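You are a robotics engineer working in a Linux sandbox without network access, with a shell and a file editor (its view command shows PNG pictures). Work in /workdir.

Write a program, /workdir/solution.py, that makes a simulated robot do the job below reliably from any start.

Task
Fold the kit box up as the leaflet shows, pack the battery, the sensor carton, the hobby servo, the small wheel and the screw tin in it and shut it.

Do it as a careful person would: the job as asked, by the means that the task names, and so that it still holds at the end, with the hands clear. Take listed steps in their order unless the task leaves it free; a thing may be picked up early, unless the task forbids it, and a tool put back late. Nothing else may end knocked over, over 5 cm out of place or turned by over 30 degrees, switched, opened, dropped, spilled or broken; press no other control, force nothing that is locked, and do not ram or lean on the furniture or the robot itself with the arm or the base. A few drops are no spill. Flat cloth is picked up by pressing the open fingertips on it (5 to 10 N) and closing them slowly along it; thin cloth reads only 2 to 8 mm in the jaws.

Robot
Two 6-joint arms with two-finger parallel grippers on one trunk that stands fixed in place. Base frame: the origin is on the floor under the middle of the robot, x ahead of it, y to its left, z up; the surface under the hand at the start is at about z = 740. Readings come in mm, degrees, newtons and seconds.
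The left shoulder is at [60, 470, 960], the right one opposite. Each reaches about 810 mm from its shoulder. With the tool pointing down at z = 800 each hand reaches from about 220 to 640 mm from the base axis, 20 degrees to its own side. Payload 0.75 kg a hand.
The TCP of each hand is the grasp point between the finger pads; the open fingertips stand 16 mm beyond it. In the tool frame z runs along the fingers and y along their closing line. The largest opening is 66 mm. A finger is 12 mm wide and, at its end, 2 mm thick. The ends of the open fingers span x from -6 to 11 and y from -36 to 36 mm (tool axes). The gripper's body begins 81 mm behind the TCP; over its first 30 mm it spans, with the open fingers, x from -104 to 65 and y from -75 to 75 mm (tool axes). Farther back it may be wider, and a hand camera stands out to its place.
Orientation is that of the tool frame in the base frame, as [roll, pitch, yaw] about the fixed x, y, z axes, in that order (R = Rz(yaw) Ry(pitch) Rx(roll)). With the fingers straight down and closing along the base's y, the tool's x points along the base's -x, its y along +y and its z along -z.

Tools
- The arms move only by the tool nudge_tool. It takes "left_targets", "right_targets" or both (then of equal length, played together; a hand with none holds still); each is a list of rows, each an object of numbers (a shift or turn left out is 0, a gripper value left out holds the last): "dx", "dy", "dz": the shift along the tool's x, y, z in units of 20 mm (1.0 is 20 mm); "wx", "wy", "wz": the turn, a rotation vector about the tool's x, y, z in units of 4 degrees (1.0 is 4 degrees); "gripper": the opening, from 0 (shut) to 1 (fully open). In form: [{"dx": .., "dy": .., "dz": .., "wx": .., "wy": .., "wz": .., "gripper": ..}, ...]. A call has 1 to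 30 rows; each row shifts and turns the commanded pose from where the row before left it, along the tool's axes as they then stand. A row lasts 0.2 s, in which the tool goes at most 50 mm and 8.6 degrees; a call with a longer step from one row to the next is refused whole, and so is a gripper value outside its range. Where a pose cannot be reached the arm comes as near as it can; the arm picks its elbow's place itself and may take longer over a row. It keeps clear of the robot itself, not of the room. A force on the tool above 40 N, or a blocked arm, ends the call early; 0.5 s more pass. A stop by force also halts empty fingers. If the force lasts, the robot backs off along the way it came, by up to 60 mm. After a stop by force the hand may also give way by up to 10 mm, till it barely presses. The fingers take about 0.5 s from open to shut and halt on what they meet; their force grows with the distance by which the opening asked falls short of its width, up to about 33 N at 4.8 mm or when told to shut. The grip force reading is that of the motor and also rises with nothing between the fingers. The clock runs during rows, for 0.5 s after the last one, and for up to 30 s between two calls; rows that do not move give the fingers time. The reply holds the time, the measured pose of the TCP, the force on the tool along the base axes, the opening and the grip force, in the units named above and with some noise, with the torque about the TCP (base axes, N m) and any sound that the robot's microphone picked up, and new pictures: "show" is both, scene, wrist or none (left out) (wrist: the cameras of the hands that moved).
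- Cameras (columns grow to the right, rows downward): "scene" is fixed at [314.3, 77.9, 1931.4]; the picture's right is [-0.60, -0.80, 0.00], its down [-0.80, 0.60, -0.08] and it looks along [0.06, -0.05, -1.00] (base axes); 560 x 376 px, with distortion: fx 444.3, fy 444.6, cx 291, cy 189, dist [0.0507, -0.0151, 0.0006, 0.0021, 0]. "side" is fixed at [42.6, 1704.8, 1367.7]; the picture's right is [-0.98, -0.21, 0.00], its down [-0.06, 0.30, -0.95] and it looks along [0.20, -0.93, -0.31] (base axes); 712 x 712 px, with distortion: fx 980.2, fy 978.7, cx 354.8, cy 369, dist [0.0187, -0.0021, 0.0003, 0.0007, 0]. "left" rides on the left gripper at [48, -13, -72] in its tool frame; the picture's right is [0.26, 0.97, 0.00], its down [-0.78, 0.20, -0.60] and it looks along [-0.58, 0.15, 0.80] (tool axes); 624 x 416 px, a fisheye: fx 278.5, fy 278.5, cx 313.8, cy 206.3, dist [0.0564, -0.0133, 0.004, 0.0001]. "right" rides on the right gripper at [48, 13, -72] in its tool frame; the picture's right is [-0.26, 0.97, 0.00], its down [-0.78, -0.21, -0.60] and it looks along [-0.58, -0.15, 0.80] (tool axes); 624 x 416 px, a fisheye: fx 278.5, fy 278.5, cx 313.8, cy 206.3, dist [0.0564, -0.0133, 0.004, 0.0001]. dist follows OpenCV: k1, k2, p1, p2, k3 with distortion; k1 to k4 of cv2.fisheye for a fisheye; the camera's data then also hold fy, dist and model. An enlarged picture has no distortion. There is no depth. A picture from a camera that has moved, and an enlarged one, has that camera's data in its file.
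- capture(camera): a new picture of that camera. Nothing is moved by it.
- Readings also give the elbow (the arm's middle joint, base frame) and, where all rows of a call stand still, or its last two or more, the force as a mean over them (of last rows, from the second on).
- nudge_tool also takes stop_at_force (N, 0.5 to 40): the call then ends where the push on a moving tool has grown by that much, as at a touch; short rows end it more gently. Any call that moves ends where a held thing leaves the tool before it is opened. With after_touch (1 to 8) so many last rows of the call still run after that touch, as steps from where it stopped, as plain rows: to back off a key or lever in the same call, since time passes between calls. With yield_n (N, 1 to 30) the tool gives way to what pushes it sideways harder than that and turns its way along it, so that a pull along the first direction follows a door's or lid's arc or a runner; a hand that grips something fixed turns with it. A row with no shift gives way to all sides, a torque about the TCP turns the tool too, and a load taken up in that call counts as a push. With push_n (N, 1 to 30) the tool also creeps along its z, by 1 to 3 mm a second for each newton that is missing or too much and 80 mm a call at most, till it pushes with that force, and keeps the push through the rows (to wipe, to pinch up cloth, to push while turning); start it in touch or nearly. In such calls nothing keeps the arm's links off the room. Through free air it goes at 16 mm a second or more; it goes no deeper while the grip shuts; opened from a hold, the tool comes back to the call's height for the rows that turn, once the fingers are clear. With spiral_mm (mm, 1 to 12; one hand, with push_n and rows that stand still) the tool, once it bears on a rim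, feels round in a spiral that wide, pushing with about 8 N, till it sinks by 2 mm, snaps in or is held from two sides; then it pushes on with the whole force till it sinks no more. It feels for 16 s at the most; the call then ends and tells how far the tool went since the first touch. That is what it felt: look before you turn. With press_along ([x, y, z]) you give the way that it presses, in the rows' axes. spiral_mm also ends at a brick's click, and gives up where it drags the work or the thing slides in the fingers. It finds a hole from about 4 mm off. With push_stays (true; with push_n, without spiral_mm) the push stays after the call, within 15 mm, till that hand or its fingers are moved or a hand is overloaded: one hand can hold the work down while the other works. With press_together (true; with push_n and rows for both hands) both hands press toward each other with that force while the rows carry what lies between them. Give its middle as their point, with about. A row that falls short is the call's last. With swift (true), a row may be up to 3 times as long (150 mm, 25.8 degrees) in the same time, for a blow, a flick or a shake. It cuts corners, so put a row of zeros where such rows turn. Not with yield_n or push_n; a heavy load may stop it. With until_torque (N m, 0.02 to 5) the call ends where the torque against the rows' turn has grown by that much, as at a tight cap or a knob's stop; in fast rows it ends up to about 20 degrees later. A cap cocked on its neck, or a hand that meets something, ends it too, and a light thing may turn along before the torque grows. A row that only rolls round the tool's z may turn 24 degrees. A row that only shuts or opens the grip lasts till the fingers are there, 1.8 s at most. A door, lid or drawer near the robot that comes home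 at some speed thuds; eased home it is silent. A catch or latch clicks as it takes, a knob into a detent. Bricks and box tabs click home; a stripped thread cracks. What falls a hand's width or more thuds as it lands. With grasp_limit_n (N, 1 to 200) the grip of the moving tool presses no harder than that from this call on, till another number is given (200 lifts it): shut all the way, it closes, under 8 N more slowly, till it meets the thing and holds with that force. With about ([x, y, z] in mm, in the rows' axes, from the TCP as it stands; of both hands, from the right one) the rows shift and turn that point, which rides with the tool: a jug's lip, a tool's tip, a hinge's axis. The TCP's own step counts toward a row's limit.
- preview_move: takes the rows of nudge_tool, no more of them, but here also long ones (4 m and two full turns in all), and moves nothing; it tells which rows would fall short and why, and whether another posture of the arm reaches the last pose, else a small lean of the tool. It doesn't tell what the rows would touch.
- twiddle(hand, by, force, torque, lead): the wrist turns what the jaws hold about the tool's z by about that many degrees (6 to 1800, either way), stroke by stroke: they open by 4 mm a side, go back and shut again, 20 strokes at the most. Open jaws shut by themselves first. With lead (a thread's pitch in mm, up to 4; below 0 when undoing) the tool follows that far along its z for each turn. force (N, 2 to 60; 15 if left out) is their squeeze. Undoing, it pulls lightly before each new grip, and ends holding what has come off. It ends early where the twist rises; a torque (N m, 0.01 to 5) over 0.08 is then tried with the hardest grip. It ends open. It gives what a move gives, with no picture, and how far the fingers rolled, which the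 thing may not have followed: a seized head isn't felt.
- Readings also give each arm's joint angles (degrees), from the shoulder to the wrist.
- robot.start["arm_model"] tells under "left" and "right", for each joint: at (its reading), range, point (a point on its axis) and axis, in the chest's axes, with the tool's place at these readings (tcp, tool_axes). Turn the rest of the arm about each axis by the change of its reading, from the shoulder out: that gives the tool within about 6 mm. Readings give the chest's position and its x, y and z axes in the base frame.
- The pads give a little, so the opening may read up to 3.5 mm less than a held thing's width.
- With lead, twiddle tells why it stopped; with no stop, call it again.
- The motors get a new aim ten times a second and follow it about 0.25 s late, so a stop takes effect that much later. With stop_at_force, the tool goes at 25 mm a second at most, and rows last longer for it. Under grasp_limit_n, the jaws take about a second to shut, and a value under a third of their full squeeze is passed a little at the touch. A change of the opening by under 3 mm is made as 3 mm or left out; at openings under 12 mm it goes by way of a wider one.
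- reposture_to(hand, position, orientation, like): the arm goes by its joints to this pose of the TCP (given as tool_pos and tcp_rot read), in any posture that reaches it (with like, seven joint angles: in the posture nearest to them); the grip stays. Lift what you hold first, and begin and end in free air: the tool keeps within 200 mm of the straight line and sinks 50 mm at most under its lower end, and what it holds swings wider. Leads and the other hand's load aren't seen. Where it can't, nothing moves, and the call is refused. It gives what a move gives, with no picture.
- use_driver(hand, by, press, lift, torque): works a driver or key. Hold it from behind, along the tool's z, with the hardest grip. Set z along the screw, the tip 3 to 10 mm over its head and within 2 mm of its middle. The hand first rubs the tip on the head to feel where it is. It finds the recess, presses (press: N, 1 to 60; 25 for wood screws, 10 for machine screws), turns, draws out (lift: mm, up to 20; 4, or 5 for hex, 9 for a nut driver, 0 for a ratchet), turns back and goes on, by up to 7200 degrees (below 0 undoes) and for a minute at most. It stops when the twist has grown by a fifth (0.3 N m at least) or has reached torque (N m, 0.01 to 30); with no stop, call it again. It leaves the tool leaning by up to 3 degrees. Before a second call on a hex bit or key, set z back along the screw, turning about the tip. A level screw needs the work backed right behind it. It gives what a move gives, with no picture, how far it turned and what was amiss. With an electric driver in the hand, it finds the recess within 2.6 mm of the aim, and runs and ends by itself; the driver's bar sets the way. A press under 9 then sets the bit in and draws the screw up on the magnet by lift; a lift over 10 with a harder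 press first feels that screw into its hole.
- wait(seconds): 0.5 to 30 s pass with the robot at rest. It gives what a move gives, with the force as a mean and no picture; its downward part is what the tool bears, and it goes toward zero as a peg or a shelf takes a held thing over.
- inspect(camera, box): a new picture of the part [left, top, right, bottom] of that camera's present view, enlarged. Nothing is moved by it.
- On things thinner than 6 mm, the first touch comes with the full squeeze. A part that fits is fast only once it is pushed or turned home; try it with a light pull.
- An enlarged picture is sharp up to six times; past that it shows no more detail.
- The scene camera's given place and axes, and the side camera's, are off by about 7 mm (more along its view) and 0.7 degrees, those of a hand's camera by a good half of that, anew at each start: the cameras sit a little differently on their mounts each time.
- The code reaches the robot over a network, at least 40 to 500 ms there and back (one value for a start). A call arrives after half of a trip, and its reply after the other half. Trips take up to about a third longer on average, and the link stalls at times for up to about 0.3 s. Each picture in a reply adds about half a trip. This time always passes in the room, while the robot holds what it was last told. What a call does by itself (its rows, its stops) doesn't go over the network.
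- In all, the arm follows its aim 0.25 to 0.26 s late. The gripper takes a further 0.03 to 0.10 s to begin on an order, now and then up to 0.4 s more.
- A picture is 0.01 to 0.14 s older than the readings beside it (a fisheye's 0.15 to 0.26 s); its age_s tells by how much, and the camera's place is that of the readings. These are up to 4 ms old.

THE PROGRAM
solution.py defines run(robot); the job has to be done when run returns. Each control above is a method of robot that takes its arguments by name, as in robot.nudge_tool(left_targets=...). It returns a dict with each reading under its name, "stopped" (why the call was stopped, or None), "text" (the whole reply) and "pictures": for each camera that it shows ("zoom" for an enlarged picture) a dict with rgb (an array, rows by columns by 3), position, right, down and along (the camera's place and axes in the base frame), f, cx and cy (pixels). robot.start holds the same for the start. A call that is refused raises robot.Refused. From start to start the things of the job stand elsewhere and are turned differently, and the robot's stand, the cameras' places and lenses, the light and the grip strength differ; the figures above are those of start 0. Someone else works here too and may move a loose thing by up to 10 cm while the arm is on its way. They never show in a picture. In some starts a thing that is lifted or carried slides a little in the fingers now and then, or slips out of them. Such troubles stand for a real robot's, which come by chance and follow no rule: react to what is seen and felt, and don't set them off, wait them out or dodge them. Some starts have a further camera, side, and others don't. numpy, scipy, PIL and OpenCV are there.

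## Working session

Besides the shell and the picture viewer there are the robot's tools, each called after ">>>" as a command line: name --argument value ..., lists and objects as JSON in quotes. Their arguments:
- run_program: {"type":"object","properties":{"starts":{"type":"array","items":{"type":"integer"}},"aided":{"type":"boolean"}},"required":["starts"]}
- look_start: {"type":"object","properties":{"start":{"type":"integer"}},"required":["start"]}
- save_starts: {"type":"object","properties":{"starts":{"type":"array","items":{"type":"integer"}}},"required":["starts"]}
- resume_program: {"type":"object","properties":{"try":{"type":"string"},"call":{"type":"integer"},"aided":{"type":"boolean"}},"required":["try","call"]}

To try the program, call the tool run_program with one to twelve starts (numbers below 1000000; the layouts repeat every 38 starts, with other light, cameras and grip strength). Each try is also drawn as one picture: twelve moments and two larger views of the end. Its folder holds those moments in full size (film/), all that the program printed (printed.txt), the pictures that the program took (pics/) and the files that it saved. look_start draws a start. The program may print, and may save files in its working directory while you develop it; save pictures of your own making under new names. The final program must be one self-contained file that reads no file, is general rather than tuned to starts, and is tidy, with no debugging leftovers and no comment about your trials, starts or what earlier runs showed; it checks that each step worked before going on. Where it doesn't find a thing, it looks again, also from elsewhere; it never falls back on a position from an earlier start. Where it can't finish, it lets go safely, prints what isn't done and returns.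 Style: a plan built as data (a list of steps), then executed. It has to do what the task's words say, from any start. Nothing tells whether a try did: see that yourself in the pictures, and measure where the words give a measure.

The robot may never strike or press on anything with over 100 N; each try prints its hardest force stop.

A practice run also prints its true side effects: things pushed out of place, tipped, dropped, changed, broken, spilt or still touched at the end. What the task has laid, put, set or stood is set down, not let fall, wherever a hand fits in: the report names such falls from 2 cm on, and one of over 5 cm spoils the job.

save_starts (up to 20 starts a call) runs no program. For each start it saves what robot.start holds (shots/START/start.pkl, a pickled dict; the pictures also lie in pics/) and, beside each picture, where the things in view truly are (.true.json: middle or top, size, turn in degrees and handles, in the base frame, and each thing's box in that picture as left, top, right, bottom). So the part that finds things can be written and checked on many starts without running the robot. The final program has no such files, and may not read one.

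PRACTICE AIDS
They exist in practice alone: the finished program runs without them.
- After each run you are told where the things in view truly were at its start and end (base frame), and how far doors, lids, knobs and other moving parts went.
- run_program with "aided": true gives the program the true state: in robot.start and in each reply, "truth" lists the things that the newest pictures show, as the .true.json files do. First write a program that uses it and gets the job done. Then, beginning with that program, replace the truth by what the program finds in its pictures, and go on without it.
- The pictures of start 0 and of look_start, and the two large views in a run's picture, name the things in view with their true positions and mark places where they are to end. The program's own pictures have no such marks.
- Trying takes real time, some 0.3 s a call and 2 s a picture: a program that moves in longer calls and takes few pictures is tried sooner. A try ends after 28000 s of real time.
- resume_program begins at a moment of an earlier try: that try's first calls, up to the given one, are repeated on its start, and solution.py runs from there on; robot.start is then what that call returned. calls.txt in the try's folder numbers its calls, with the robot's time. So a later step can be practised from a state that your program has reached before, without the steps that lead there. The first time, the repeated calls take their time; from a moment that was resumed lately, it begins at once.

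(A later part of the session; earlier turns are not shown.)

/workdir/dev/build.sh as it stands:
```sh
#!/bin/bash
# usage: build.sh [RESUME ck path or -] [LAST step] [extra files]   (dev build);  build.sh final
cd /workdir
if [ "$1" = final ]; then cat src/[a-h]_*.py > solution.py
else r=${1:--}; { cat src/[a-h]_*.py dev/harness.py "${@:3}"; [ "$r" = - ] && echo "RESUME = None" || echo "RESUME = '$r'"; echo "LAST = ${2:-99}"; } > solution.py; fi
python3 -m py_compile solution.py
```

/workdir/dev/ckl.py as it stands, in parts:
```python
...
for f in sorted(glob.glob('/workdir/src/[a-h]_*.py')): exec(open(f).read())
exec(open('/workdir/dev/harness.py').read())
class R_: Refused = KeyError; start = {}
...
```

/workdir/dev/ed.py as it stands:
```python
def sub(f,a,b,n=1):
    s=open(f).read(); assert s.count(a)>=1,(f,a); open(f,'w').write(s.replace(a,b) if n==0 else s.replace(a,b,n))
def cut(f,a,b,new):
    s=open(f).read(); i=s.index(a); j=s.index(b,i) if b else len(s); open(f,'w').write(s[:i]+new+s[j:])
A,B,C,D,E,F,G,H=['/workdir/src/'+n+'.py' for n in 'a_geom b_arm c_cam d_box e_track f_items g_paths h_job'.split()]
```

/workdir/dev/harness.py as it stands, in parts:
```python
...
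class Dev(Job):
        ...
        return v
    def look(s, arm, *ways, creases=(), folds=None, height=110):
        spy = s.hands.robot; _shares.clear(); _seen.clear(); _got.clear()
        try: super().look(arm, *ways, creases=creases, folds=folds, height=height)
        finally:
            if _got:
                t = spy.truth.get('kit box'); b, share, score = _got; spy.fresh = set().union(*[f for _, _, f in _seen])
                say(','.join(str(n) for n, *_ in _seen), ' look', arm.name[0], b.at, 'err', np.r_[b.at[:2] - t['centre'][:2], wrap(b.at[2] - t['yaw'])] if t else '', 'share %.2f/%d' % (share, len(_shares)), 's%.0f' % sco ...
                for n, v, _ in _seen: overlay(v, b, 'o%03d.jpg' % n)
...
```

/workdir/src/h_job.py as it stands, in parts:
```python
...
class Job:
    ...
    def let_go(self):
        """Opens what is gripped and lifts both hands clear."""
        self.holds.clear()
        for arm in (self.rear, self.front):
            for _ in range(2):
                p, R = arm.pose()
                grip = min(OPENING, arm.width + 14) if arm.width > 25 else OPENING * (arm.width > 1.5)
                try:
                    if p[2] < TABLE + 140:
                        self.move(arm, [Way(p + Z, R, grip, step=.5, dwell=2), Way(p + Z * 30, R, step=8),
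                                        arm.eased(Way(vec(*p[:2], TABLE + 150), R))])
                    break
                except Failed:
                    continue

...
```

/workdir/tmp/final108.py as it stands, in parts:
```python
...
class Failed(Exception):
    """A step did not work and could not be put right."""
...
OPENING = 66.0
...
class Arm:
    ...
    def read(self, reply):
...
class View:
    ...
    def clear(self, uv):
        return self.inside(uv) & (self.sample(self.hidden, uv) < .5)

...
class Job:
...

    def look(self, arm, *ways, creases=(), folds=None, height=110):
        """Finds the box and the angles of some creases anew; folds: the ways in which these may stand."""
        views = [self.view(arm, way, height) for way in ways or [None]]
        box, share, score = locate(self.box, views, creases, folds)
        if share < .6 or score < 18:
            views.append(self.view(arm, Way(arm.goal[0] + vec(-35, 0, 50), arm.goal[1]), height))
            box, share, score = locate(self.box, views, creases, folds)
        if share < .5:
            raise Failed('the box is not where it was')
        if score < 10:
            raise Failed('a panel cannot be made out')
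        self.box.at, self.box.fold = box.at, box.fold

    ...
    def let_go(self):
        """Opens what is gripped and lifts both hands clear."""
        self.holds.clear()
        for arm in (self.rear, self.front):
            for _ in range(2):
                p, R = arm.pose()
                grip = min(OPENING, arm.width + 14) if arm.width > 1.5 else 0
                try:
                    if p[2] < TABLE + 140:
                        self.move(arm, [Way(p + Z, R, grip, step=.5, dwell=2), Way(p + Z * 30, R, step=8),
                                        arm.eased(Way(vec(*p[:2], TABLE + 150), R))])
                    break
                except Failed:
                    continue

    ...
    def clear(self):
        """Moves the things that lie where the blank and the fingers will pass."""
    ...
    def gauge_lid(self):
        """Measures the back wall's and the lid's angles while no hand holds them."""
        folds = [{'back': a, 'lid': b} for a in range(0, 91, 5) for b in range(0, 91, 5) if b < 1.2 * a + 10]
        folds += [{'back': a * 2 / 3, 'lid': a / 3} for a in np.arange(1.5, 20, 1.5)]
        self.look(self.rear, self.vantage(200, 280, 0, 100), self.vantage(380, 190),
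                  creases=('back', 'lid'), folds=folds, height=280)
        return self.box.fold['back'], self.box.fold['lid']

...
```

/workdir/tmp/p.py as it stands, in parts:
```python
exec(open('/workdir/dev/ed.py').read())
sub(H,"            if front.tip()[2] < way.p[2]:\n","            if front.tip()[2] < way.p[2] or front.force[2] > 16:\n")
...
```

```bash
cd /workdir; python3 - <<'EOF'
exec(open('/workdir/dev/ed.py').read())
sub(H, "    def look(self, arm, *ways, creases=(), folds=None, height=110):", "    def look(self, arm, *ways, creases=(), folds=None, height=110, least=.5):")
sub(H, "        if share < .5:\n            raise Failed('the box is not where it was')", "        if share < least:\n            raise Failed('the box is not where it was')")
sub(H, "creases=('back', 'lid'), folds=folds, height=280)", "creases=('back', 'lid'), folds=folds, height=280, least=.42)      # the lid's shaded side is faint")
sub(H, "grip = min(OPENING, arm.width + 14) if arm.width > 25 else OPENING * (arm.width > 1.5)", "grip = 0 if arm.width < 1.5 else OPENING if arm.width < 25 else min(OPENING, arm.width + 14)")
sub(H, '"""Opens what is gripped and lifts both hands clear."""', '"""Opens what is gripped, fully if it is card that may spring after the fingers, and lifts both hands clear."""')
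sub('/workdir/dev/harness.py', "def look(s, arm, *ways, creases=(), folds=None, height=110):", "def look(s, arm, *ways, creases=(), folds=None, height=110, least=.5):")
sub('/workdir/dev/harness.py', "folds=folds, height=height)", "folds=folds, height=height, least=least)")
EOF
dev/build.sh final; awk 'length>120' solution.py; diff tmp/final108.py solution.py; cp solution.py tmp/final122.py
```

```text
1545c1545
<     def look(self, arm, *ways, creases=(), folds=None, height=110):
---
>     def look(self, arm, *ways, creases=(), folds=None, height=110, least=.5):
1552c1552
<         if share < .5:
---
>         if share < least:
1602c1602
<         self.move(self.front, [Way(p, R, 45, dwell=2), Way(p + Z * 70, R)], step=15)
---
>         self.move(self.front, [Way(p, R, OPENING, dwell=3), Way(p + Z * 70, R)], step=15)
1605c1605
<         """Opens what is gripped and lifts both hands clear."""
---
>         """Opens what is gripped, fully if it is card that may spring after the fingers, and lifts both hands clear."""
1610c1610
<                 grip = min(OPENING, arm.width + 14) if arm.width > 1.5 else 0
---
>                 grip = 0 if arm.width < 1.5 else OPENING if arm.width < 25 else min(OPENING, arm.width + 14)
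2121,2129c2121,2138
<     def press_wall(self, y):
<         """The rear hand presses on the top of the double wall."""
<         box, arm = self.box, self.rear
<         p = box.point(self.near * 75, y, HIGH + 2)
<         R = arm.eased(Way(p + Z * 25, lean(box, (0, 1), 22, (0, -1)))).R
<         self.move(arm, [Way(p + Z * 25, R, 0), Way(p + Z * 8, R, step=8, dwell=1),
<                         Way(p, R, push=box.R @ vec(0, -2, -14), step=1.5),
<                         Way(p - Z, R, push=box.R @ vec(0, -3, -27), step=.5, dwell=5)], 80)
<         self.move(arm, [Way(p + Z * 3, R, step=1), Way(p + Z * 25, R, step=10), Way(box.point(0, 100, 130), R)])
---
>     def press_wall(self, cut, shift, clicks):
>         """The rear hand presses on the double wall while the front one eases its grip and slides down, till a click."""
>         box, front, rear = self.box, self.front, self.rear
>         self.move(front, clamp_way(cut, -4, front.tip()[2] - TABLE), grasp_limit_n=12)
>         p = box.point(self.near * 75, box.local(front.tip())[1] + shift, HIGH + 2)
>         R = rear.eased(Way(p + Z * 25, lean(box, (0, 1), 22, (0, -1)))).R
>         self.move(rear, [Way(p + Z * 25, R, 0), Way(p + Z * 8, R, step=8, dwell=1),
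>                          Way(p, R, push=box.R @ vec(0, -2, -14), step=1.5),
>                          Way(p - Z, R, push=box.R @ vec(0, -3, -22), step=.5, dwell=3)], 80)
>         force = 26
>         for grip in (8, 5, 4, 3):
>             if self.hands.clicks < clicks and rear.force[2] > 12:
>                 self.move(rear, Way(*rear.pose(), push=box.R @ vec(0, -3, -force), dwell=2))
>                 self.move(front, clamp_way(cut, -4, max(8, front.tip()[2] - TABLE - 1), -5), grasp_limit_n=grip)
>                 force += np.clip(34 - rear.force[2], -3, 3)
>         if self.hands.clicks < clicks:
>             self.move(front, clamp_way(cut, -4, 25, 3))
>         self.move(rear, [Way(p + Z * 3, R, step=1), Way(p + Z * 25, R, step=10), Way(box.point(0, 100, 130), R)])
2133c2142
<         box, arm, clicks = self.box, self.front, self.hands.clicks
---
>         box, arm, clicks = self.box, self.front, self.hands.clicks + 2
2146,2149c2155,2157
<         for shift in (3, 0, 6):
<             if self.hands.clicks < clicks + 2 and arm.width < 11.5:
<                 self.move(arm, clamp_way(cut, -4, arm.tip()[2] - TABLE), grasp_limit_n=13)
<                 self.press_wall(box.local(arm.tip())[1] + shift)
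---
>         for shift in (1, 3, -1):
>             if self.hands.clicks < clicks and arm.width < 11.5:
>                 self.press_wall(cut, shift, clicks)
2151c2159
<         if self.hands.clicks < clicks + 2 and front < 80:
---
>         if self.hands.clicks < clicks and front < 80:
2203c2211
<                   creases=('back', 'lid'), folds=folds, height=280)
---
>                   creases=('back', 'lid'), folds=folds, height=280, least=.42)      # the lid's shaded side is faint
```

>>> run_program --starts '[250,251,252,253,254,255,256,257,258,259,260,261]'

```text
start 250: the program ran to its end; ended at 963 s after 299 calls; force stops 0; side effects: none; picture: runs/122_start250/film.png
truly, at the start (base frame, mm): kit box middle [429.0, 70.0, 741.0], turned 171.0 degrees; battery middle [365.0, 445.0, 749.0], turned 44.0 degrees; kit box inside top [429.0, 68.0, 743.0], turned 171.0 degrees; sensor carton middle [641.0, 297.0, 750.0], turned -13.0 degrees; hobby servo middle [608.0, 443.0, 750.0], turned -3.0 degrees; small wheel middle [433.0, -469.0, 750.0], turned 156.0 degrees; screw tin middle [604.0, -312.0, 750.0], turned -126.0 degrees; kit box right lid wing middle [285.0, -156.0, 741.0], turned to 0.0 degrees (shut 90.0, open 0.0); kit box right back ear middle [294.0, -34.0, 741.0], turned to 0.0 degrees (shut 90.0, open 0.0); kit box lid middle [393.0, -169.0, 741.0], turned to 0.0 degrees (shut 90.0, open 0.0); kit box back wall middle [410.0, -52.0, 741.0], turned to -0.0 degrees (shut 90.0, open 0.0); kit box right front ear middle [330.0, 209.0, 741.0], turned to -0.0 degrees (shut 90.0, open 0.0); kit box front wall middle [447.0, 192.0, 741.0], turned to -0.0 degrees (shut 90.0, open 0.0); kit box wall top middle [452.0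, 221.0, 741.0], turned to -0.0 degrees (shut 90.0, open 0.0); kit box inner wall middle [456.0, 250.0, 741.0], turned to -0.0 degrees (shut 90.0, open 0.0); kit box right side middle [312.0, 88.0, 741.0], turned to 0.0 degrees (shut 90.0, open 0.0)
truly, at the end (base frame, mm): kit box middle [410.0, 24.0, 741.0], turned 180.0 degrees; battery middle [380.0, 22.0, 752.0], turned -1.0 degrees; kit box inside top [410.0, 23.0, 743.0], turned 180.0 degrees; sensor carton middle [451.0, 69.0, 753.0], turned -90.0 degrees; hobby servo middle [376.0, 75.0, 753.0], turned -179.0 degrees; small wheel middle [446.0, -24.0, 753.0], turned -117.0 degrees; screw tin middle [374.0, -31.0, 753.0], turned -50.0 degrees; kit box wall top middle [411.0, 118.0, 795.0], turned to 82.9 degrees (shut 90.0, open 0.0); kit box front wall middle [411.0, 121.0, 768.0], turned to 89.5 degrees (shut 90.0, open 0.0); kit box inner wall middle [411.0, 114.0, 769.0], turned to 96.3 degrees (shut 90.0, open 0.0); kit box lid flap middle [411.0, 109.0, 766.0], turned to 85.5 degrees (shut 90.0, open 0.0); kit box left front ear middle [473.0, 118.0, 768.0], turned to 89.6 degrees (shut 90.0, open 0.0); kit box right front ear middle [349.0, 118.0, 767.0], turned to 89.6 degrees (shut 90.0, open 0.0); kit box lid middle [410.0, 17.0, 791.0], turned to 94.3 degrees (shut 90.0, open 0.0); kit box left lid wing middle [493.0, 20.0, 771.0], turned to 100.9 degrees (shut 90.0, open 0.0); kit box left side middle [502.0, 24.0, 768.0], turned to 90.0 degrees (shut 90.0, open 0.0)
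truly, parts that move: kit box right lid wing turns from 90 (shut) to 0 (open) degrees: 0 at the start, 0 to 161.8 on the way, 95.3 at the end; kit box right back ear turns from 90 (shut) to 0 (open) degrees: 0 at the start, -71.5 to 156.3 on the way, 89.5 at the end; kit box lid turns from 90 (shut) to 0 (open) degrees: 0 at the start, -2.7 to 94.3 on the way, 94.3 at the end; kit box back wall turns from 90 (shut) to 0 (open) degrees: -0 at the start, -0.2 to 90.5 on the way, 87.8 at the end; kit box right front ear turns from 90 (shut) to 0 (open) degrees: -0 at the start, -71.6 to 150.5 on the way, 89.6 at the end; kit box front wall turns from 90 (shut) to 0 (open) degrees: -0 at the start, -0.1 to 90.5 on the way, 89.5 at the end; kit box wall top turns from 90 (shut) to 0 (open) degrees: -0 at the start, -0.1 to 96.6 on the way, 82.9 at the end; kit box inner wall turns from 90 (shut) to 0 (open) degrees: -0 at the start, -0 to 110.3 on the way, 96.3 at the end
The box is folded, packed and shut.

start 251: the program ran to its end; ended at 1128 s after 342 calls; force stops 0; side effects: none; picture: runs/122_start251/film.png
truly, at the start (base frame, mm): kit box middle [388.0, -22.0, 741.0], turned 158.0 degrees; battery middle [496.0, 399.0, 749.0], turned 43.0 degrees; kit box inside top [388.0, -24.0, 743.0], turned 158.0 degrees; sensor carton middle [345.0, 375.0, 750.0], turned 23.0 degrees; hobby servo middle [249.0, 221.0, 750.0], turned 84.0 degrees; small wheel middle [376.0, -478.0, 750.0], turned 24.0 degrees; screw tin middle [252.0, -434.0, 750.0], turned -109.0 degrees; kit box back wall middle [343.0, -137.0, 741.0], turned to -0.0 degrees (shut 90.0, open 0.0); kit box right front ear middle [324.0, 135.0, 741.0], turned to -0.0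 degrees (shut 90.0, open 0.0); kit box right back ear middle [233.0, -92.0, 741.0], turned to 0.0 degrees (shut 90.0, open 0.0); kit box inner wall middle [456.0, 147.0, 741.0], turned to -0.0 degrees (shut 90.0, open 0.0); kit box wall top middle [445.0, 120.0, 741.0], turned to -0.0 degrees (shut 90.0, open 0.0); kit box lid middle [299.0, -246.0, 741.0], turned to 0.0 degrees (shut 90.0, open 0.0); kit box left back ear middle [453.0, -180.0, 741.0], turned to 0.0 degrees (shut 90.0, open 0.0); kit box front wall middle [434.0, 92.0, 741.0], turned to -0.0 degrees (shut 90.0, open 0.0); kit box right side middle [279.0, 22.0, 741.0], turned to 0.0 degrees (shut 90.0, open 0.0)
truly, at the end (base frame, mm): kit box middle [407.0, 32.0, 741.0], turned 178.0 degrees; battery middle [376.0, 29.0, 752.0], turned -3.0 degrees; kit box inside top [407.0, 30.0, 743.0], turned 178.0 degrees; sensor carton middle [444.0, 72.0, 753.0], turned -93.0 degrees; hobby servo middle [371.0, 81.0, 753.0], turned 0.0 degrees; small wheel middle [440.0, -21.0, 753.0], turned 114.0 degrees; screw tin middle [371.0, -28.0, 753.0], turned -30.0 degrees; kit box wall top middle [410.0, 125.0, 795.0], turned to 82.8 degrees (shut 90.0, open 0.0); kit box front wall middle [411.0, 128.0, 768.0], turned to 89.5 degrees (shut 90.0, open 0.0); kit box inner wall middle [410.0, 121.0, 769.0], turned to 96.4 degrees (shut 90.0, open 0.0); kit box lid flap middle [410.0, 117.0, 767.0], turned to 85.8 degrees (shut 90.0, open 0.0); kit box right front ear middle [349.0, 127.0, 768.0], turned to 89.6 degrees (shut 90.0, open 0.0); kit box left front ear middle [472.0, 123.0, 768.0], turned to 89.6 degrees (shut 90.0, open 0.0); kit box lid middle [407.0, 25.0, 792.0], turned to 94.0 degrees (shut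 90.0, open 0.0); kit box right lid wing middle [323.0, 30.0, 771.0], turned to 97.6 degrees (shut 90.0, open 0.0); kit box right side middle [316.0, 35.0, 768.0], turned to 90.9 degrees (shut 90.0, open 0.0)
truly, parts that move: kit box back wall turns from 90 (shut) to 0 (open) degrees: -0 at the start, -0.5 to 90.5 on the way, 87.8 at the end; kit box right front ear turns from 90 (shut) to 0 (open) degrees: -0 at the start, -74 to 152 on the way, 89.6 at the end; kit box right back ear turns from 90 (shut) to 0 (open) degrees: 0 at the start, -73.9 to 160.7 on the way, 90 at the end; kit box inner wall turns from 90 (shut) to 0 (open) degrees: -0 at the start, -0 to 110.1 on the way, 96.4 at the end; kit box wall top turns from 90 (shut) to 0 (open) degrees: -0 at the start, -0.2 to 96.2 on the way, 82.8 at the end; kit box lid turns from 90 (shut) to 0 (open) degrees: 0 at the start, -2.8 to 94 on the way, 94 at the end; kit box left back ear turns from 90 (shut) to 0 (open) degrees: 0 at the start, -76 to 153.7 on the way, 89.7 at the end; kit box front wall turns from 90 (shut) to 0 (open) degrees: -0 at the start, -0.2 to 90.5 on the way, 89.5 at the end
Trouble trying to pack the battery: the battery is no longer where it was
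The box is folded, packed and shut.

start 252: the program ran to its end; ended at 937 s after 298 calls; force stops 1, the hardest at 42 N; side effects: none; picture: runs/122_start252/film.png
truly, at the start (base frame, mm): kit box middle [407.0, 127.0, 741.0], turned -176.0 degrees; battery middle [467.0, 461.0, 749.0], turned -140.0 degrees; kit box inside top [407.0, 125.0, 743.0], turned -176.0 degrees; sensor carton middle [660.0, 325.0, 750.0], turned 65.0 degrees; hobby servo middle [316.0, 459.0, 750.0], turned 16.0 degrees; small wheel middle [365.0, -388.0, 750.0], turned 150.0 degrees; screw tin middle [567.0, -302.0, 750.0], turned 149.0 degrees; kit box right lid wing middle [316.0, -124.0, 741.0], turned to 0.0 degrees (shut 90.0, open 0.0); kit box inner wall middle [395.0, 309.0, 741.0], turned to -0.0 degrees (shut 90.0, open 0.0); kit box wall top middle [397.0, 280.0, 741.0], turned to -0.0 degrees (shut 90.0, open 0.0); kit box lid middle [423.0, -114.0, 741.0], turned to 0.0 degrees (shut 90.0, open 0.0); kit box right back ear middle [297.0, -3.0, 741.0], turned to 0.0 degrees (shut 90.0, open 0.0); kit box front wall middle [399.0, 250.0, 741.0], turned to -0.0 degrees (shut 90.0, open 0.0); kit box back wall middle [415.0, 4.0, 741.0], turned to -0.0 degrees (shut 90.0, open 0.0); kit box left front ear middle [516.0, 257.0, 741.0], turned to -0.0 degrees (shut 90.0, open 0.0); kit box lid flap middle [431.0, -227.0, 741.0], turned to 0.0 degrees (shut 90.0, open 0.0)
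truly, at the end (base frame, mm): kit box middle [413.0, 37.0, 741.0], turned -180.0 degrees; battery middle [389.0, 33.0, 752.0], turned 180.0 degrees; kit box inside top [413.0, 35.0, 743.0], turned -180.0 degrees; sensor carton middle [453.0, 76.0, 753.0], turned -91.0 degrees; hobby servo middle [378.0, 89.0, 753.0], turned 0.0 degrees; small wheel middle [449.0, -15.0, 753.0], turned -165.0 degrees; screw tin middle [379.0, -24.0, 753.0], turned -139.0 degrees; kit box wall top middle [413.0, 131.0, 794.0], turned to 93.9 degrees (shut 90.0, open 0.0); kit box front wall middle [413.0, 134.0, 768.0], turned to 89.5 degrees (shut 90.0, open 0.0); kit box inner wall middle [413.0, 127.0, 768.0], turned to 85.3 degrees (shut 90.0, open 0.0); kit box lid flap middle [413.0, 122.0, 767.0], turned to 85.8 degrees (shut 90.0, open 0.0); kit box right front ear middle [352.0, 130.0, 767.0], turned to 89.6 degrees (shut 90.0, open 0.0); kit box left front ear middle [475.0, 131.0, 768.0], turned to 89.6 degrees (shut 90.0, open 0.0); kit box lid middle [413.0, 30.0, 792.0], turned to 93.9 degrees (shut 90.0, open 0.0); kit box right lid wing middle [329.0, 33.0, 771.0], turned to 98.6 degrees (shut 90.0, open 0.0); kit box right side middle [322.0, 37.0, 768.0], turned to 91.2 degrees (shut 90.0, open 0.0)
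truly, parts that move: kit box right lid wing turns from 90 (shut) to 0 (open) degrees: 0 at the start, 0 to 166.7 on the way, 98.6 at the end; kit box inner wall turns from 90 (shut) to 0 (open) degrees: -0 at the start, -0 to 99.8 on the way, 85.3 at the end; kit box wall top turns from 90 (shut) to 0 (open) degrees: -0 at the start, -0.1 to 95.1 on the way, 93.9 at the end; kit box lid turns from 90 (shut) to 0 (open) degrees: 0 at the start, -2.1 to 93.9 on the way, 93.9 at the end; kit box right back ear turns from 90 (shut) to 0 (open) degrees: 0 at the start, -73.4 to 157.2 on the way, 91 at the end; kit box front wall turns from 90 (shut) to 0 (open) degrees: -0 at the start, -0.2 to 90.5 on the way, 89.5 at the end; kit box back wall turns from 90 (shut) to 0 (open) degrees: -0 at the start, -0.2 to 90.5 on the way, 87.8 at the end; kit box left front ear turns from 90 (shut) to 0 (open) degrees: -0 at the start, -75.8 to 150.2 on the way, 89.6 at the end
Trouble trying to fold up the near side: stopped in row 14 (left hand): the force on the tool passed its limit at 42 N (the readings are from after the stop); the commanded pose is now the measured one
The box is folded, packed and shut.

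start 253: the program ran to its end; ended at 985 s after 321 calls; force stops 0; side effects: none; picture: runs/122_start253/film.png
truly, at the start (base frame, mm): kit box middle [354.0, 150.0, 741.0], turned -178.0 degrees; battery middle [370.0, 424.0, 749.0], turned -57.0 degrees; kit box inside top [354.0, 148.0, 743.0], turned -178.0 degrees; sensor carton middle [422.0, 522.0, 750.0], turned 12.0 degrees; hobby servo middle [481.0, 387.0, 750.0], turned 78.0 degrees; small wheel middle [281.0, -290.0, 750.0], turned -90.0 degrees; screw tin middle [373.0, -337.0, 750.0], turned -33.0 degrees; kit box inner wall middle [348.0, 332.0, 741.0], turned to -0.0 degrees (shut 90.0, open 0.0); kit box wall top middle [349.0, 303.0, 741.0], turned to -0.0 degrees (shut 90.0, open 0.0); kit box back wall middle [357.0, 27.0, 741.0], turned to -0.0 degrees (shut 90.0, open 0.0); kit box front wall middle [350.0, 273.0, 741.0], turned to -0.0 degrees (shut 90.0, open 0.0); kit box lid middle [361.0, -91.0, 741.0], turned to 0.0 degrees (shut 90.0, open 0.0); kit box right back ear middle [239.0, 24.0, 741.0], turned to 0.0 degrees (shut 90.0, open 0.0); kit box right lid wing middle [253.0, -98.0, 741.0], turned to 0.0 degrees (shut 90.0, open 0.0); kit box left back ear middle [475.0, 31.0, 741.0], turned to 0.0 degrees (shut 90.0, open 0.0); kit box left front ear middle [468.0, 276.0, 741.0], turned to -0.0 degrees (shut 90.0, open 0.0)
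truly, at the end (base frame, mm): kit box middle [398.0, 41.0, 741.0], turned -176.0 degrees; battery middle [370.0, 33.0, 752.0], turned 3.0 degrees; kit box inside top [398.0, 39.0, 743.0], turned -176.0 degrees; sensor carton middle [433.0, 85.0, 753.0], turned -85.0 degrees; hobby servo middle [359.0, 88.0, 753.0], turned 3.0 degrees; small wheel middle [433.0, -8.0, 753.0], turned -44.0 degrees; screw tin middle [365.0, -23.0, 753.0], turned -18.0 degrees; kit box wall top middle [392.0, 134.0, 794.0], turned to 94.1 degrees (shut 90.0, open 0.0); kit box front wall middle [392.0, 137.0, 768.0], turned to 89.5 degrees (shut 90.0, open 0.0); kit box inner wall middle [393.0, 130.0, 768.0], turned to 85.1 degrees (shut 90.0, open 0.0); kit box lid flap middle [393.0, 126.0, 766.0], turned to 85.5 degrees (shut 90.0, open 0.0); kit box right front ear middle [331.0, 130.0, 767.0], turned to 89.6 degrees (shut 90.0, open 0.0); kit box left front ear middle [454.0, 138.0, 767.0], turned to 89.6 degrees (shut 90.0, open 0.0); kit box lid middle [399.0, 34.0, 791.0], turned to 94.3 degrees (shut 90.0, open 0.0); kit box right lid wing middle [315.0, 31.0, 770.0], turned to 98.8 degrees (shut 90.0, open 0.0); kit box right side middle [307.0, 35.0, 768.0], turned to 91.1 degrees (shut 90.0, open 0.0)
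truly, parts that move: kit box inner wall turns from 90 (shut) to 0 (open) degrees: -0 at the start, -0 to 100 on the way, 85.1 at the end; kit box wall top turns from 90 (shut) to 0 (open) degrees: -0 at the start, -0.1 to 94.9 on the way, 94.1 at the end; kit box back wall turns from 90 (shut) to 0 (open) degrees: -0 at the start, -0.2 to 90.5 on the way, 87.8 at the end; kit box front wall turns from 90 (shut) to 0 (open) degrees: -0 at the start, -0.1 to 90.5 on the way, 89.5 at the end; kit box lid turns from 90 (shut) to 0 (open) degrees: 0 at the start, -2.7 to 94.3 on the way, 94.3 at the end; kit box right back ear turns from 90 (shut) to 0 (open) degrees: 0 at the start, -72.7 to 157.4 on the way, 89.5 at the end; kit box right lid wing turns from 90 (shut) to 0 (open) degrees: 0 at the start, 0 to 166.2 on the way, 98.8 at the end; kit box left back ear turns from 90 (shut) to 0 (open) degrees: 0 at the start, -74.9 to 156.1 on the way, 89.5 at the end
Trouble trying to pack the screw tin: stopped in row 11 (right hand): the held thing left the tool; the commanded pose is now the measured one
The box is folded, packed and shut.

start 254: the program ran to its end; ended at 901 s after 280 calls; force stops 0; side effects: none; picture: runs/122_start254/film.png
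truly, at the start (base frame, mm): kit box middle [471.0, 143.0, 741.0], turned 168.0 degrees; battery middle [345.0, 443.0, 749.0], turned 130.0 degrees; kit box inside top [471.0, 141.0, 743.0], turned 168.0 degrees; sensor carton middle [467.0, 542.0, 750.0], turned -9.0 degrees; hobby servo middle [558.0, 436.0, 750.0], turned 84.0 degrees; small wheel middle [563.0, -297.0, 750.0], turned -73.0 degrees; screw tin middle [324.0, -390.0, 750.0], turned 87.0 degrees; kit box right lid wing middle [314.0, -74.0, 741.0], turned to 0.0 degrees (shut 90.0, open 0.0); kit box right back ear middle [330.0, 48.0, 741.0], turned to 0.0 degrees (shut 90.0, open 0.0); kit box lid middle [420.0, -93.0, 741.0], turned to 0.0 degrees (shut 90.0, open 0.0); kit box back wall middle [445.0, 22.0, 741.0], turned to -0.0 degrees (shut 90.0, open 0.0); kit box right side middle [356.0, 168.0, 741.0], turned to 0.0 degrees (shut 90.0, open 0.0); kit box right front ear middle [382.0, 287.0, 741.0], turned to -0.0 degrees (shut 90.0, open 0.0); kit box inner wall middle [510.0, 321.0, 741.0], turned to -0.0 degrees (shut 90.0, open 0.0); kit box wall top middle [504.0, 292.0, 741.0], turned to -0.0 degrees (shut 90.0, open 0.0); kit box lid flap middle [396.0, -204.0, 741.0], turned to 0.0 degrees (shut 90.0, open 0.0)
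truly, at the end (base frame, mm): kit box middle [411.0, 20.0, 741.0], turned 180.0 degrees; battery middle [382.0, 15.0, 752.0], turned 179.0 degrees; kit box inside top [411.0, 19.0, 743.0], turned 180.0 degrees; sensor carton middle [448.0, 62.0, 753.0], turned -90.0 degrees; hobby servo middle [373.0, 67.0, 753.0], turned 0.0 degrees; small wheel middle [445.0, -31.0, 753.0], turned -3.0 degrees; screw tin middle [376.0, -40.0, 753.0], turned 130.0 degrees; kit box wall top middle [411.0, 114.0, 795.0], turned to 82.0 degrees (shut 90.0, open 0.0); kit box front wall middle [411.0, 117.0, 768.0], turned to 89.5 degrees (shut 90.0, open 0.0); kit box inner wall middle [411.0, 110.0, 769.0], turned to 97.1 degrees (shut 90.0, open 0.0); kit box lid flap middle [411.0, 106.0, 766.0], turned to 85.5 degrees (shut 90.0, open 0.0); kit box right front ear middle [349.0, 114.0, 767.0], turned to 89.6 degrees (shut 90.0, open 0.0); kit box left front ear middle [473.0, 114.0, 768.0], turned to 89.6 degrees (shut 90.0, open 0.0); kit box lid middle [411.0, 13.0, 791.0], turned to 94.3 degrees (shut 90.0, open 0.0); kit box right side middle [320.0, 21.0, 768.0], turned to 91.1 degrees (shut 90.0, open 0.0); kit box right lid wing middle [325.0, 16.0, 770.0], turned to 95.1 degrees (shut 90.0, open 0.0)
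truly, parts that move: kit box right lid wing turns from 90 (shut) to 0 (open) degrees: 0 at the start, 0 to 163.1 on the way, 95.1 at the end; kit box right back ear turns from 90 (shut) to 0 (open) degrees: 0 at the start, -74.1 to 156.3 on the way, 89.5 at the end; kit box lid turns from 90 (shut) to 0 (open) degrees: 0 at the start, -0.3 to 94.3 on the way, 94.3 at the end; kit box back wall turns from 90 (shut) to 0 (open) degrees: -0 at the start, -0.2 to 90.5 on the way, 87.8 at the end; kit box right side turns from 90 (shut) to 0 (open) degrees: 0 at the start, 0 to 159.6 on the way, 91.1 at the end; kit box right front ear turns from 90 (shut) to 0 (open) degrees: -0 at the start, -74.2 to 154.3 on the way, 89.6 at the end; kit box inner wall turns from 90 (shut) to 0 (open) degrees: -0 at the start, -0 to 110.4 on the way, 97.1 at the end; kit box wall top turns from 90 (shut) to 0 (open) degrees: -0 at the start, -0.1 to 96.5 on the way, 82 at the end
The box is folded, packed and shut.

start 255: the program ran to its end; ended at 988 s after 305 calls; force stops 1, the hardest at 43 N; side effects: none; picture: runs/122_start255/film.png
truly, at the start (base frame, mm): kit box middle [493.0, 69.0, 741.0], turned 161.0 degrees; battery middle [441.0, 408.0, 749.0], turned -61.0 degrees; kit box inside top [492.0, 68.0, 743.0], turned 161.0 degrees; sensor carton middle [642.0, 329.0, 750.0], turned 12.0 degrees; hobby servo middle [390.0, 314.0, 750.0], turned 63.0 degrees; small wheel middle [506.0, -363.0, 750.0], turned -92.0 degrees; screw tin middle [607.0, -431.0, 750.0], turned 15.0 degrees; kit box right front ear middle [421.0, 224.0, 741.0], turned to -0.0 degrees (shut 90.0, open 0.0); kit box right lid wing middle [311.0, -127.0, 741.0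], turned to 0.0 degrees (shut 90.0, open 0.0); kit box right side middle [381.0, 108.0, 741.0], turned to 0.0 degrees (shut 90.0, open 0.0); kit box lid middle [414.0, -159.0, 741.0], turned to 0.0 degrees (shut 90.0, open 0.0); kit box right back ear middle [341.0, -8.0, 741.0], turned to 0.0 degrees (shut 90.0, open 0.0); kit box lid flap middle [377.0, -266.0, 741.0], turned to 0.0 degrees (shut 90.0, open 0.0); kit box back wall middle [453.0, -47.0, 741.0], turned to -0.0 degrees (shut 90.0, open 0.0); kit box front wall middle [533.0, 186.0, 741.0], turned to -0.0 degrees (shut 90.0, open 0.0); kit box wall top middle [543.0, 214.0, 741.0], turned to -0.0 degrees (shut 90.0, open 0.0)
truly, at the end (base frame, mm): kit box middle [415.0, 34.0, 741.0], turned -180.0 degrees; battery middle [380.0, 25.0, 752.0], turned 0.0 degrees; kit box inside top [415.0, 32.0, 743.0], turned -180.0 degrees; sensor carton middle [447.0, 68.0, 753.0], turned -90.0 degrees; hobby servo middle [373.0, 78.0, 753.0], turned 0.0 degrees; small wheel middle [447.0, -12.0, 753.0], turned 15.0 degrees; screw tin middle [377.0, -24.0, 753.0], turned 101.0 degrees; kit box wall top middle [414.0, 127.0, 794.0], turned to 93.9 degrees (shut 90.0, open 0.0); kit box front wall middle [414.0, 131.0, 768.0], turned to 89.5 degrees (shut 90.0, open 0.0); kit box inner wall middle [414.0, 123.0, 768.0], turned to 85.3 degrees (shut 90.0, open 0.0); kit box lid flap middle [414.0, 119.0, 766.0], turned to 85.5 degrees (shut 90.0, open 0.0); kit box right front ear middle [352.0, 127.0, 768.0], turned to 89.6 degrees (shut 90.0, open 0.0); kit box left front ear middle [476.0, 128.0, 768.0], turned to 89.6 degrees (shut 90.0, open 0.0); kit box lid middle [415.0, 27.0, 791.0], turned to 94.3 degrees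 (shut 90.0, open 0.0); kit box right side middle [324.0, 33.0, 768.0], turned to 90.7 degrees (shut 90.0, open 0.0); kit box right lid wing middle [330.0, 29.0, 770.0], turned to 95.4 degrees (shut 90.0, open 0.0)
truly, parts that move: kit box right front ear turns from 90 (shut) to 0 (open) degrees: -0 at the start, -73.6 to 154.4 on the way, 89.6 at the end; kit box right lid wing turns from 90 (shut) to 0 (open) degrees: 0 at the start, 0 to 161.6 on the way, 95.4 at the end; kit box right side turns from 90 (shut) to 0 (open) degrees: 0 at the start, 0 to 159.5 on the way, 90.7 at the end; kit box lid turns from 90 (shut) to 0 (open) degrees: 0 at the start, -2.9 to 94.3 on the way, 94.3 at the end; kit box right back ear turns from 90 (shut) to 0 (open) degrees: 0 at the start, -73.6 to 160.4 on the way, 89.5 at the end; kit box lid flap turns from 90 (shut) to 0 (open) degrees: 0 at the start, 0 to 124.3 on the way, 85.5 at the end; kit box back wall turns from 90 (shut) to 0 (open) degrees: -0 at the start, -0.8 to 90.5 on the way, 87.8 at the end; kit box front wall turns from 90 (shut) to 0 (open) degrees: -0 at the start, -0.1 to 90.5 on the way, 89.5 at the end
Trouble trying to shut the lid: stopped in row 3 (left hand): the force on the tool passed its limit at 43 N (the readings are from after the stop); the commanded pose is now the measured one
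The box is folded, packed and shut.

start 256: the program ran to its end; ended at 964 s after 301 calls; force stops 0; side effects: none; picture: runs/122_start256/film.png
truly, at the start (base frame, mm): kit box middle [410.0, 100.0, 741.0], turned 157.0 degrees; battery middle [602.0, 284.0, 749.0], turned 41.0 degrees; kit box inside top [409.0, 99.0, 743.0], turned 157.0 degrees; sensor carton middle [393.0, 406.0, 750.0], turned 6.0 degrees; hobby servo middle [479.0, 385.0, 750.0], turned -86.0 degrees; small wheel middle [298.0, -429.0, 750.0], turned -99.0 degrees; screw tin middle [436.0, -412.0, 750.0], turned -8.0 degrees; kit box right side middle [301.0, 147.0, 741.0], turned to 0.0 degrees (shut 90.0, open 0.0); kit box right front ear middle [350.0, 259.0, 741.0], turned to -0.0 degrees (shut 90.0, open 0.0); kit box front wall middle [458.0, 214.0, 741.0], turned to -0.0 degrees (shut 90.0, open 0.0); kit box lid middle [315.0, -122.0, 741.0], turned to 0.0 degrees (shut 90.0, open 0.0); kit box wall top middle [470.0, 241.0, 741.0], turned to -0.0 degrees (shut 90.0, open 0.0); kit box back wall middle [362.0, -13.0, 741.0], turned to -0.0 degrees (shut 90.0, open 0.0); kit box left lid wing middle [413.0, -167.0, 741.0], turned to 0.0 degrees (shut 90.0, open 0.0); kit box inner wall middle [482.0, 268.0, 741.0], turned to -0.0 degrees (shut 90.0, open 0.0); kit box right lid wing middle [215.0, -83.0, 741.0], turned to 0.0 degrees (shut 90.0, open 0.0)
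truly, at the end (base frame, mm): kit box middle [408.0, 40.0, 741.0], turned 179.0 degrees; battery middle [376.0, 38.0, 752.0], turned -1.0 degrees; kit box inside top [408.0, 38.0, 743.0], turned 179.0 degrees; sensor carton middle [442.0, 82.0, 753.0], turned -91.0 degrees; hobby servo middle [370.0, 91.0, 753.0], turned 179.0 degrees; small wheel middle [444.0, -11.0, 753.0], turned -19.0 degrees; screw tin middle [374.0, -19.0, 753.0], turned 72.0 degrees; kit box wall top middle [409.0, 134.0, 795.0], turned to 80.0 degrees (shut 90.0, open 0.0); kit box front wall middle [409.0, 137.0, 768.0], turned to 89.6 degrees (shut 90.0, open 0.0); kit box inner wall middle [409.0, 130.0, 770.0], turned to 99.1 degrees (shut 90.0, open 0.0); kit box lid flap middle [409.0, 125.0, 766.0], turned to 85.7 degrees (shut 90.0, open 0.0); kit box left front ear middle [471.0, 133.0, 768.0], turned to 89.6 degrees (shut 90.0, open 0.0); kit box right front ear middle [347.0, 134.0, 768.0], turned to 89.6 degrees (shut 90.0, open 0.0); kit box lid middle [408.0, 33.0, 791.0], turned to 94.1 degrees (shut 90.0, open 0.0); kit box right lid wing middle [324.0, 37.0, 771.0], turned to 98.9 degrees (shut 90.0, open 0.0); kit box left lid wing middle [491.0, 35.0, 771.0], turned to 100.2 degrees (shut 90.0, open 0.0)
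truly, parts that move: kit box right side turns from 90 (shut) to 0 (open) degrees: 0 at the start, 0 to 158.2 on the way, 90.5 at the end; kit box right front ear turns from 90 (shut) to 0 (open) degrees: -0 at the start, -69.3 to 150.7 on the way, 89.6 at the end; kit box front wall turns from 90 (shut) to 0 (open) degrees: -0 at the start, -0.1 to 90.5 on the way, 89.6 at the end; kit box lid turns from 90 (shut) to 0 (open) degrees: 0 at the start, -2.7 to 94.1 on the way, 94.1 at the end; kit box wall top turns from 90 (shut) to 0 (open) degrees: -0 at the start, -0.2 to 83.4 on the way, 80 at the end; kit box back wall turns from 90 (shut) to 0 (open) degrees: -0 at the start, -0.2 to 90.5 on the way, 87.8 at the end; kit box left lid wing turns from 90 (shut) to 0 (open) degrees: 0 at the start, 0 to 171.1 on the way, 100.2 at the end; kit box inner wall turns from 90 (shut) to 0 (open) degrees: -0 at the start, -0 to 104.1 on the way, 99.1 at the end
The box is folded, packed and shut.

start 257: the program ran to its end; ended at 1001 s after 292 calls; force stops 0; side effects: none; picture: runs/122_start257/film.png
truly, at the start (base frame, mm): kit box middle [427.0, 59.0, 741.0], turned -175.0 degrees; battery middle [477.0, 355.0, 749.0], turned 21.0 degrees; kit box inside top [428.0, 57.0, 743.0], turned -175.0 degrees; sensor carton middle [601.0, 320.0, 750.0], turned 172.0 degrees; hobby servo middle [730.0, 236.0, 750.0], turned -24.0 degrees; small wheel middle [432.0, -440.0, 750.0], turned 69.0 degrees; screw tin middle [313.0, -299.0, 750.0], turned -54.0 degrees; kit box right back ear middle [321.0, -74.0, 741.0], turned to 0.0 degrees (shut 90.0, open 0.0); kit box inner wall middle [411.0, 241.0, 741.0], turned to -0.0 degrees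 (shut 90.0, open 0.0); kit box back wall middle [439.0, -64.0, 741.0], turned to -0.0 degrees (shut 90.0, open 0.0); kit box wall top middle [413.0, 211.0, 741.0], turned to -0.0 degrees (shut 90.0, open 0.0); kit box right lid wing middle [342.0, -195.0, 741.0], turned to 0.0 degrees (shut 90.0, open 0.0); kit box front wall middle [416.0, 181.0, 741.0], turned to -0.0 degrees (shut 90.0, open 0.0); kit box right side middle [310.0, 48.0, 741.0], turned to 0.0 degrees (shut 90.0, open 0.0); kit box lid middle [450.0, -182.0, 741.0], turned to 0.0 degrees (shut 90.0, open 0.0); kit box left front ear middle [534.0, 192.0, 741.0], turned to -0.0 degrees (shut 90.0, open 0.0)
truly, at the end (base frame, mm): kit box middle [415.0, 35.0, 741.0], turned 179.0 degrees; battery middle [384.0, 31.0, 752.0], turned -1.0 degrees; kit box inside top [415.0, 34.0, 743.0], turned 179.0 degrees; sensor carton middle [453.0, 79.0, 753.0], turned 89.0 degrees; hobby servo middle [378.0, 83.0, 753.0], turned 179.0 degrees; small wheel middle [449.0, -20.0, 753.0], turned 152.0 degrees; screw tin middle [378.0, -24.0, 753.0], turned -13.0 degrees; kit box wall top middle [416.0, 129.0, 795.0], turned to 82.0 degrees (shut 90.0, open 0.0); kit box front wall middle [417.0, 132.0, 768.0], turned to 89.5 degrees (shut 90.0, open 0.0); kit box inner wall middle [416.0, 125.0, 769.0], turned to 97.1 degrees (shut 90.0, open 0.0); kit box lid flap middle [416.0, 120.0, 767.0], turned to 86.0 degrees (shut 90.0, open 0.0); kit box right front ear middle [355.0, 130.0, 767.0], turned to 89.6 degrees (shut 90.0, open 0.0); kit box left front ear middle [478.0, 127.0, 768.0], turned to 89.6 degrees (shut 90.0, open 0.0); kit box lid middle [414.0, 28.0, 792.0], turned to 93.8 degrees (shut 90.0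, open 0.0); kit box right lid wing middle [331.0, 33.0, 771.0], turned to 98.7 degrees (shut 90.0, open 0.0); kit box right side middle [324.0, 37.0, 768.0], turned to 91.2 degrees (shut 90.0, open 0.0)
truly, parts that move: kit box right back ear turns from 90 (shut) to 0 (open) degrees: 0 at the start, -72.4 to 154.8 on the way, 90 at the end; kit box inner wall turns from 90 (shut) to 0 (open) degrees: -0 at the start, -0 to 100.1 on the way, 97.1 at the end; kit box back wall turns from 90 (shut) to 0 (open) degrees: -0 at the start, -0.2 to 90.5 on the way, 87.8 at the end; kit box wall top turns from 90 (shut) to 0 (open) degrees: -0 at the start, -0.3 to 96.5 on the way, 82 at the end; kit box right lid wing turns from 90 (shut) to 0 (open) degrees: 0 at the start, 0 to 166.6 on the way, 98.7 at the end; kit box front wall turns from 90 (shut) to 0 (open) degrees: -0 at the start, -0.2 to 90.5 on the way, 89.5 at the end; kit box right side turns from 90 (shut) to 0 (open) degrees: 0 at the start, 0 to 159.1 on the way, 91.2 at the end; kit box lid turns from 90 (shut) to 0 (open) degrees: 0 at the start, -2.4 to 93.8 on the way, 93.8 at the end
The box is folded, packed and shut.

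start 258: the program ran to its end; ended at 922 s after 292 calls; force stops 0; side effects: none; picture: runs/122_start258/film.png
truly, at the start (base frame, mm): kit box middle [466.0, 164.0, 741.0], turned 173.0 degrees; battery middle [387.0, 580.0, 749.0], turned -115.0 degrees; kit box inside top [466.0, 162.0, 743.0], turned 173.0 degrees; sensor carton middle [495.0, 482.0, 750.0], turned 148.0 degrees; hobby servo middle [317.0, 533.0, 750.0], turned -94.0 degrees; small wheel middle [354.0, -270.0, 750.0], turned 145.0 degrees; screw tin middle [532.0, -266.0, 750.0], turned -24.0 degrees; kit box right back ear middle [335.0, 55.0, 741.0], turned to 0.0 degrees (shut 90.0, open 0.0); kit box right lid wing middle [332.0, -67.0, 741.0], turned to 0.0 degrees (shut 90.0, open 0.0); kit box lid middle [439.0, -76.0, 741.0], turned to 0.0 degrees (shut 90.0, open 0.0); kit box back wall middle [453.0, 41.0, 741.0], turned to -0.0 degrees (shut 90.0, open 0.0); kit box right side middle [349.0, 177.0, 741.0], turned to 0.0 degrees (shut 90.0, open 0.0); kit box inner wall middle [487.0, 345.0, 741.0], turned to -0.0 degrees (shut 90.0, open 0.0); kit box wall top middle [484.0, 316.0, 741.0], turned to -0.0 degrees (shut 90.0, open 0.0); kit box right front ear middle [363.0, 299.0, 741.0], turned to -0.0 degrees (shut 90.0, open 0.0); kit box lid flap middle [426.0, -189.0, 741.0], turned to 0.0 degrees (shut 90.0, open 0.0)
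truly, at the end (base frame, mm): kit box middle [421.0, 34.0, 741.0], turned 178.0 degrees; battery middle [392.0, 28.0, 752.0], turned 178.0 degrees; kit box inside top [421.0, 32.0, 743.0], turned 178.0 degrees; sensor carton middle [456.0, 73.0, 753.0], turned 88.0 degrees; hobby servo middle [383.0, 80.0, 753.0], turned 179.0 degrees; small wheel middle [454.0, -17.0, 753.0], turned 157.0 degrees; screw tin middle [383.0, -27.0, 753.0], turned 46.0 degrees; kit box wall top middle [424.0, 127.0, 795.0], turned to 83.7 degrees (shut 90.0, open 0.0); kit box front wall middle [424.0, 131.0, 768.0], turned to 89.5 degrees (shut 90.0, open 0.0); kit box inner wall middle [424.0, 123.0, 769.0], turned to 95.5 degrees (shut 90.0, open 0.0); kit box lid flap middle [424.0, 119.0, 766.0], turned to 85.6 degrees (shut 90.0, open 0.0); kit box right front ear middle [362.0, 129.0, 767.0], turned to 89.6 degrees (shut 90.0, open 0.0); kit box left front ear middle [486.0, 125.0, 767.0], turned to 89.6 degrees (shut 90.0, open 0.0); kit box lid middle [421.0, 27.0, 791.0], turned to 94.3 degrees (shut 90.0, open 0.0); kit box right side middle [330.0, 36.0, 768.0], turned to 91.2 degrees (shut 90.0, open 0.0); kit box right lid wing middle [337.0, 32.0, 770.0], turned to 97.2 degrees (shut 90.0, open 0.0)
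truly, parts that move: kit box right back ear turns from 90 (shut) to 0 (open) degrees: 0 at the start, -72.3 to 158.2 on the way, 89.9 at the end; kit box right lid wing turns from 90 (shut) to 0 (open) degrees: 0 at the start, 0 to 164.6 on the way, 97.2 at the end; kit box lid turns from 90 (shut) to 0 (open) degrees: 0 at the start, -2.6 to 94.3 on the way, 94.3 at the end; kit box back wall turns from 90 (shut) to 0 (open) degrees: -0 at the start, -0.2 to 90.5 on the way, 87.8 at the end; kit box right side turns from 90 (shut) to 0 (open) degrees: 0 at the start, 0 to 159.1 on the way, 91.2 at the end; kit box inner wall turns from 90 (shut) to 0 (open) degrees: -0 at the start, -0 to 100.1 on the way, 95.5 at the end; kit box wall top turns from 90 (shut) to 0 (open) degrees: -0 at the start, -0.1 to 96.6 on the way, 83.7 at the end; kit box right front ear turns from 90 (shut) to 0 (open) degrees: -0 at the start, -72.3 to 153.1 on the way, 89.6 at the end
The box is folded, packed and shut.

start 259: the program ran to its end; ended at 1009 s after 331 calls; force stops 0; side effects: none; picture: runs/122_start259/film.png
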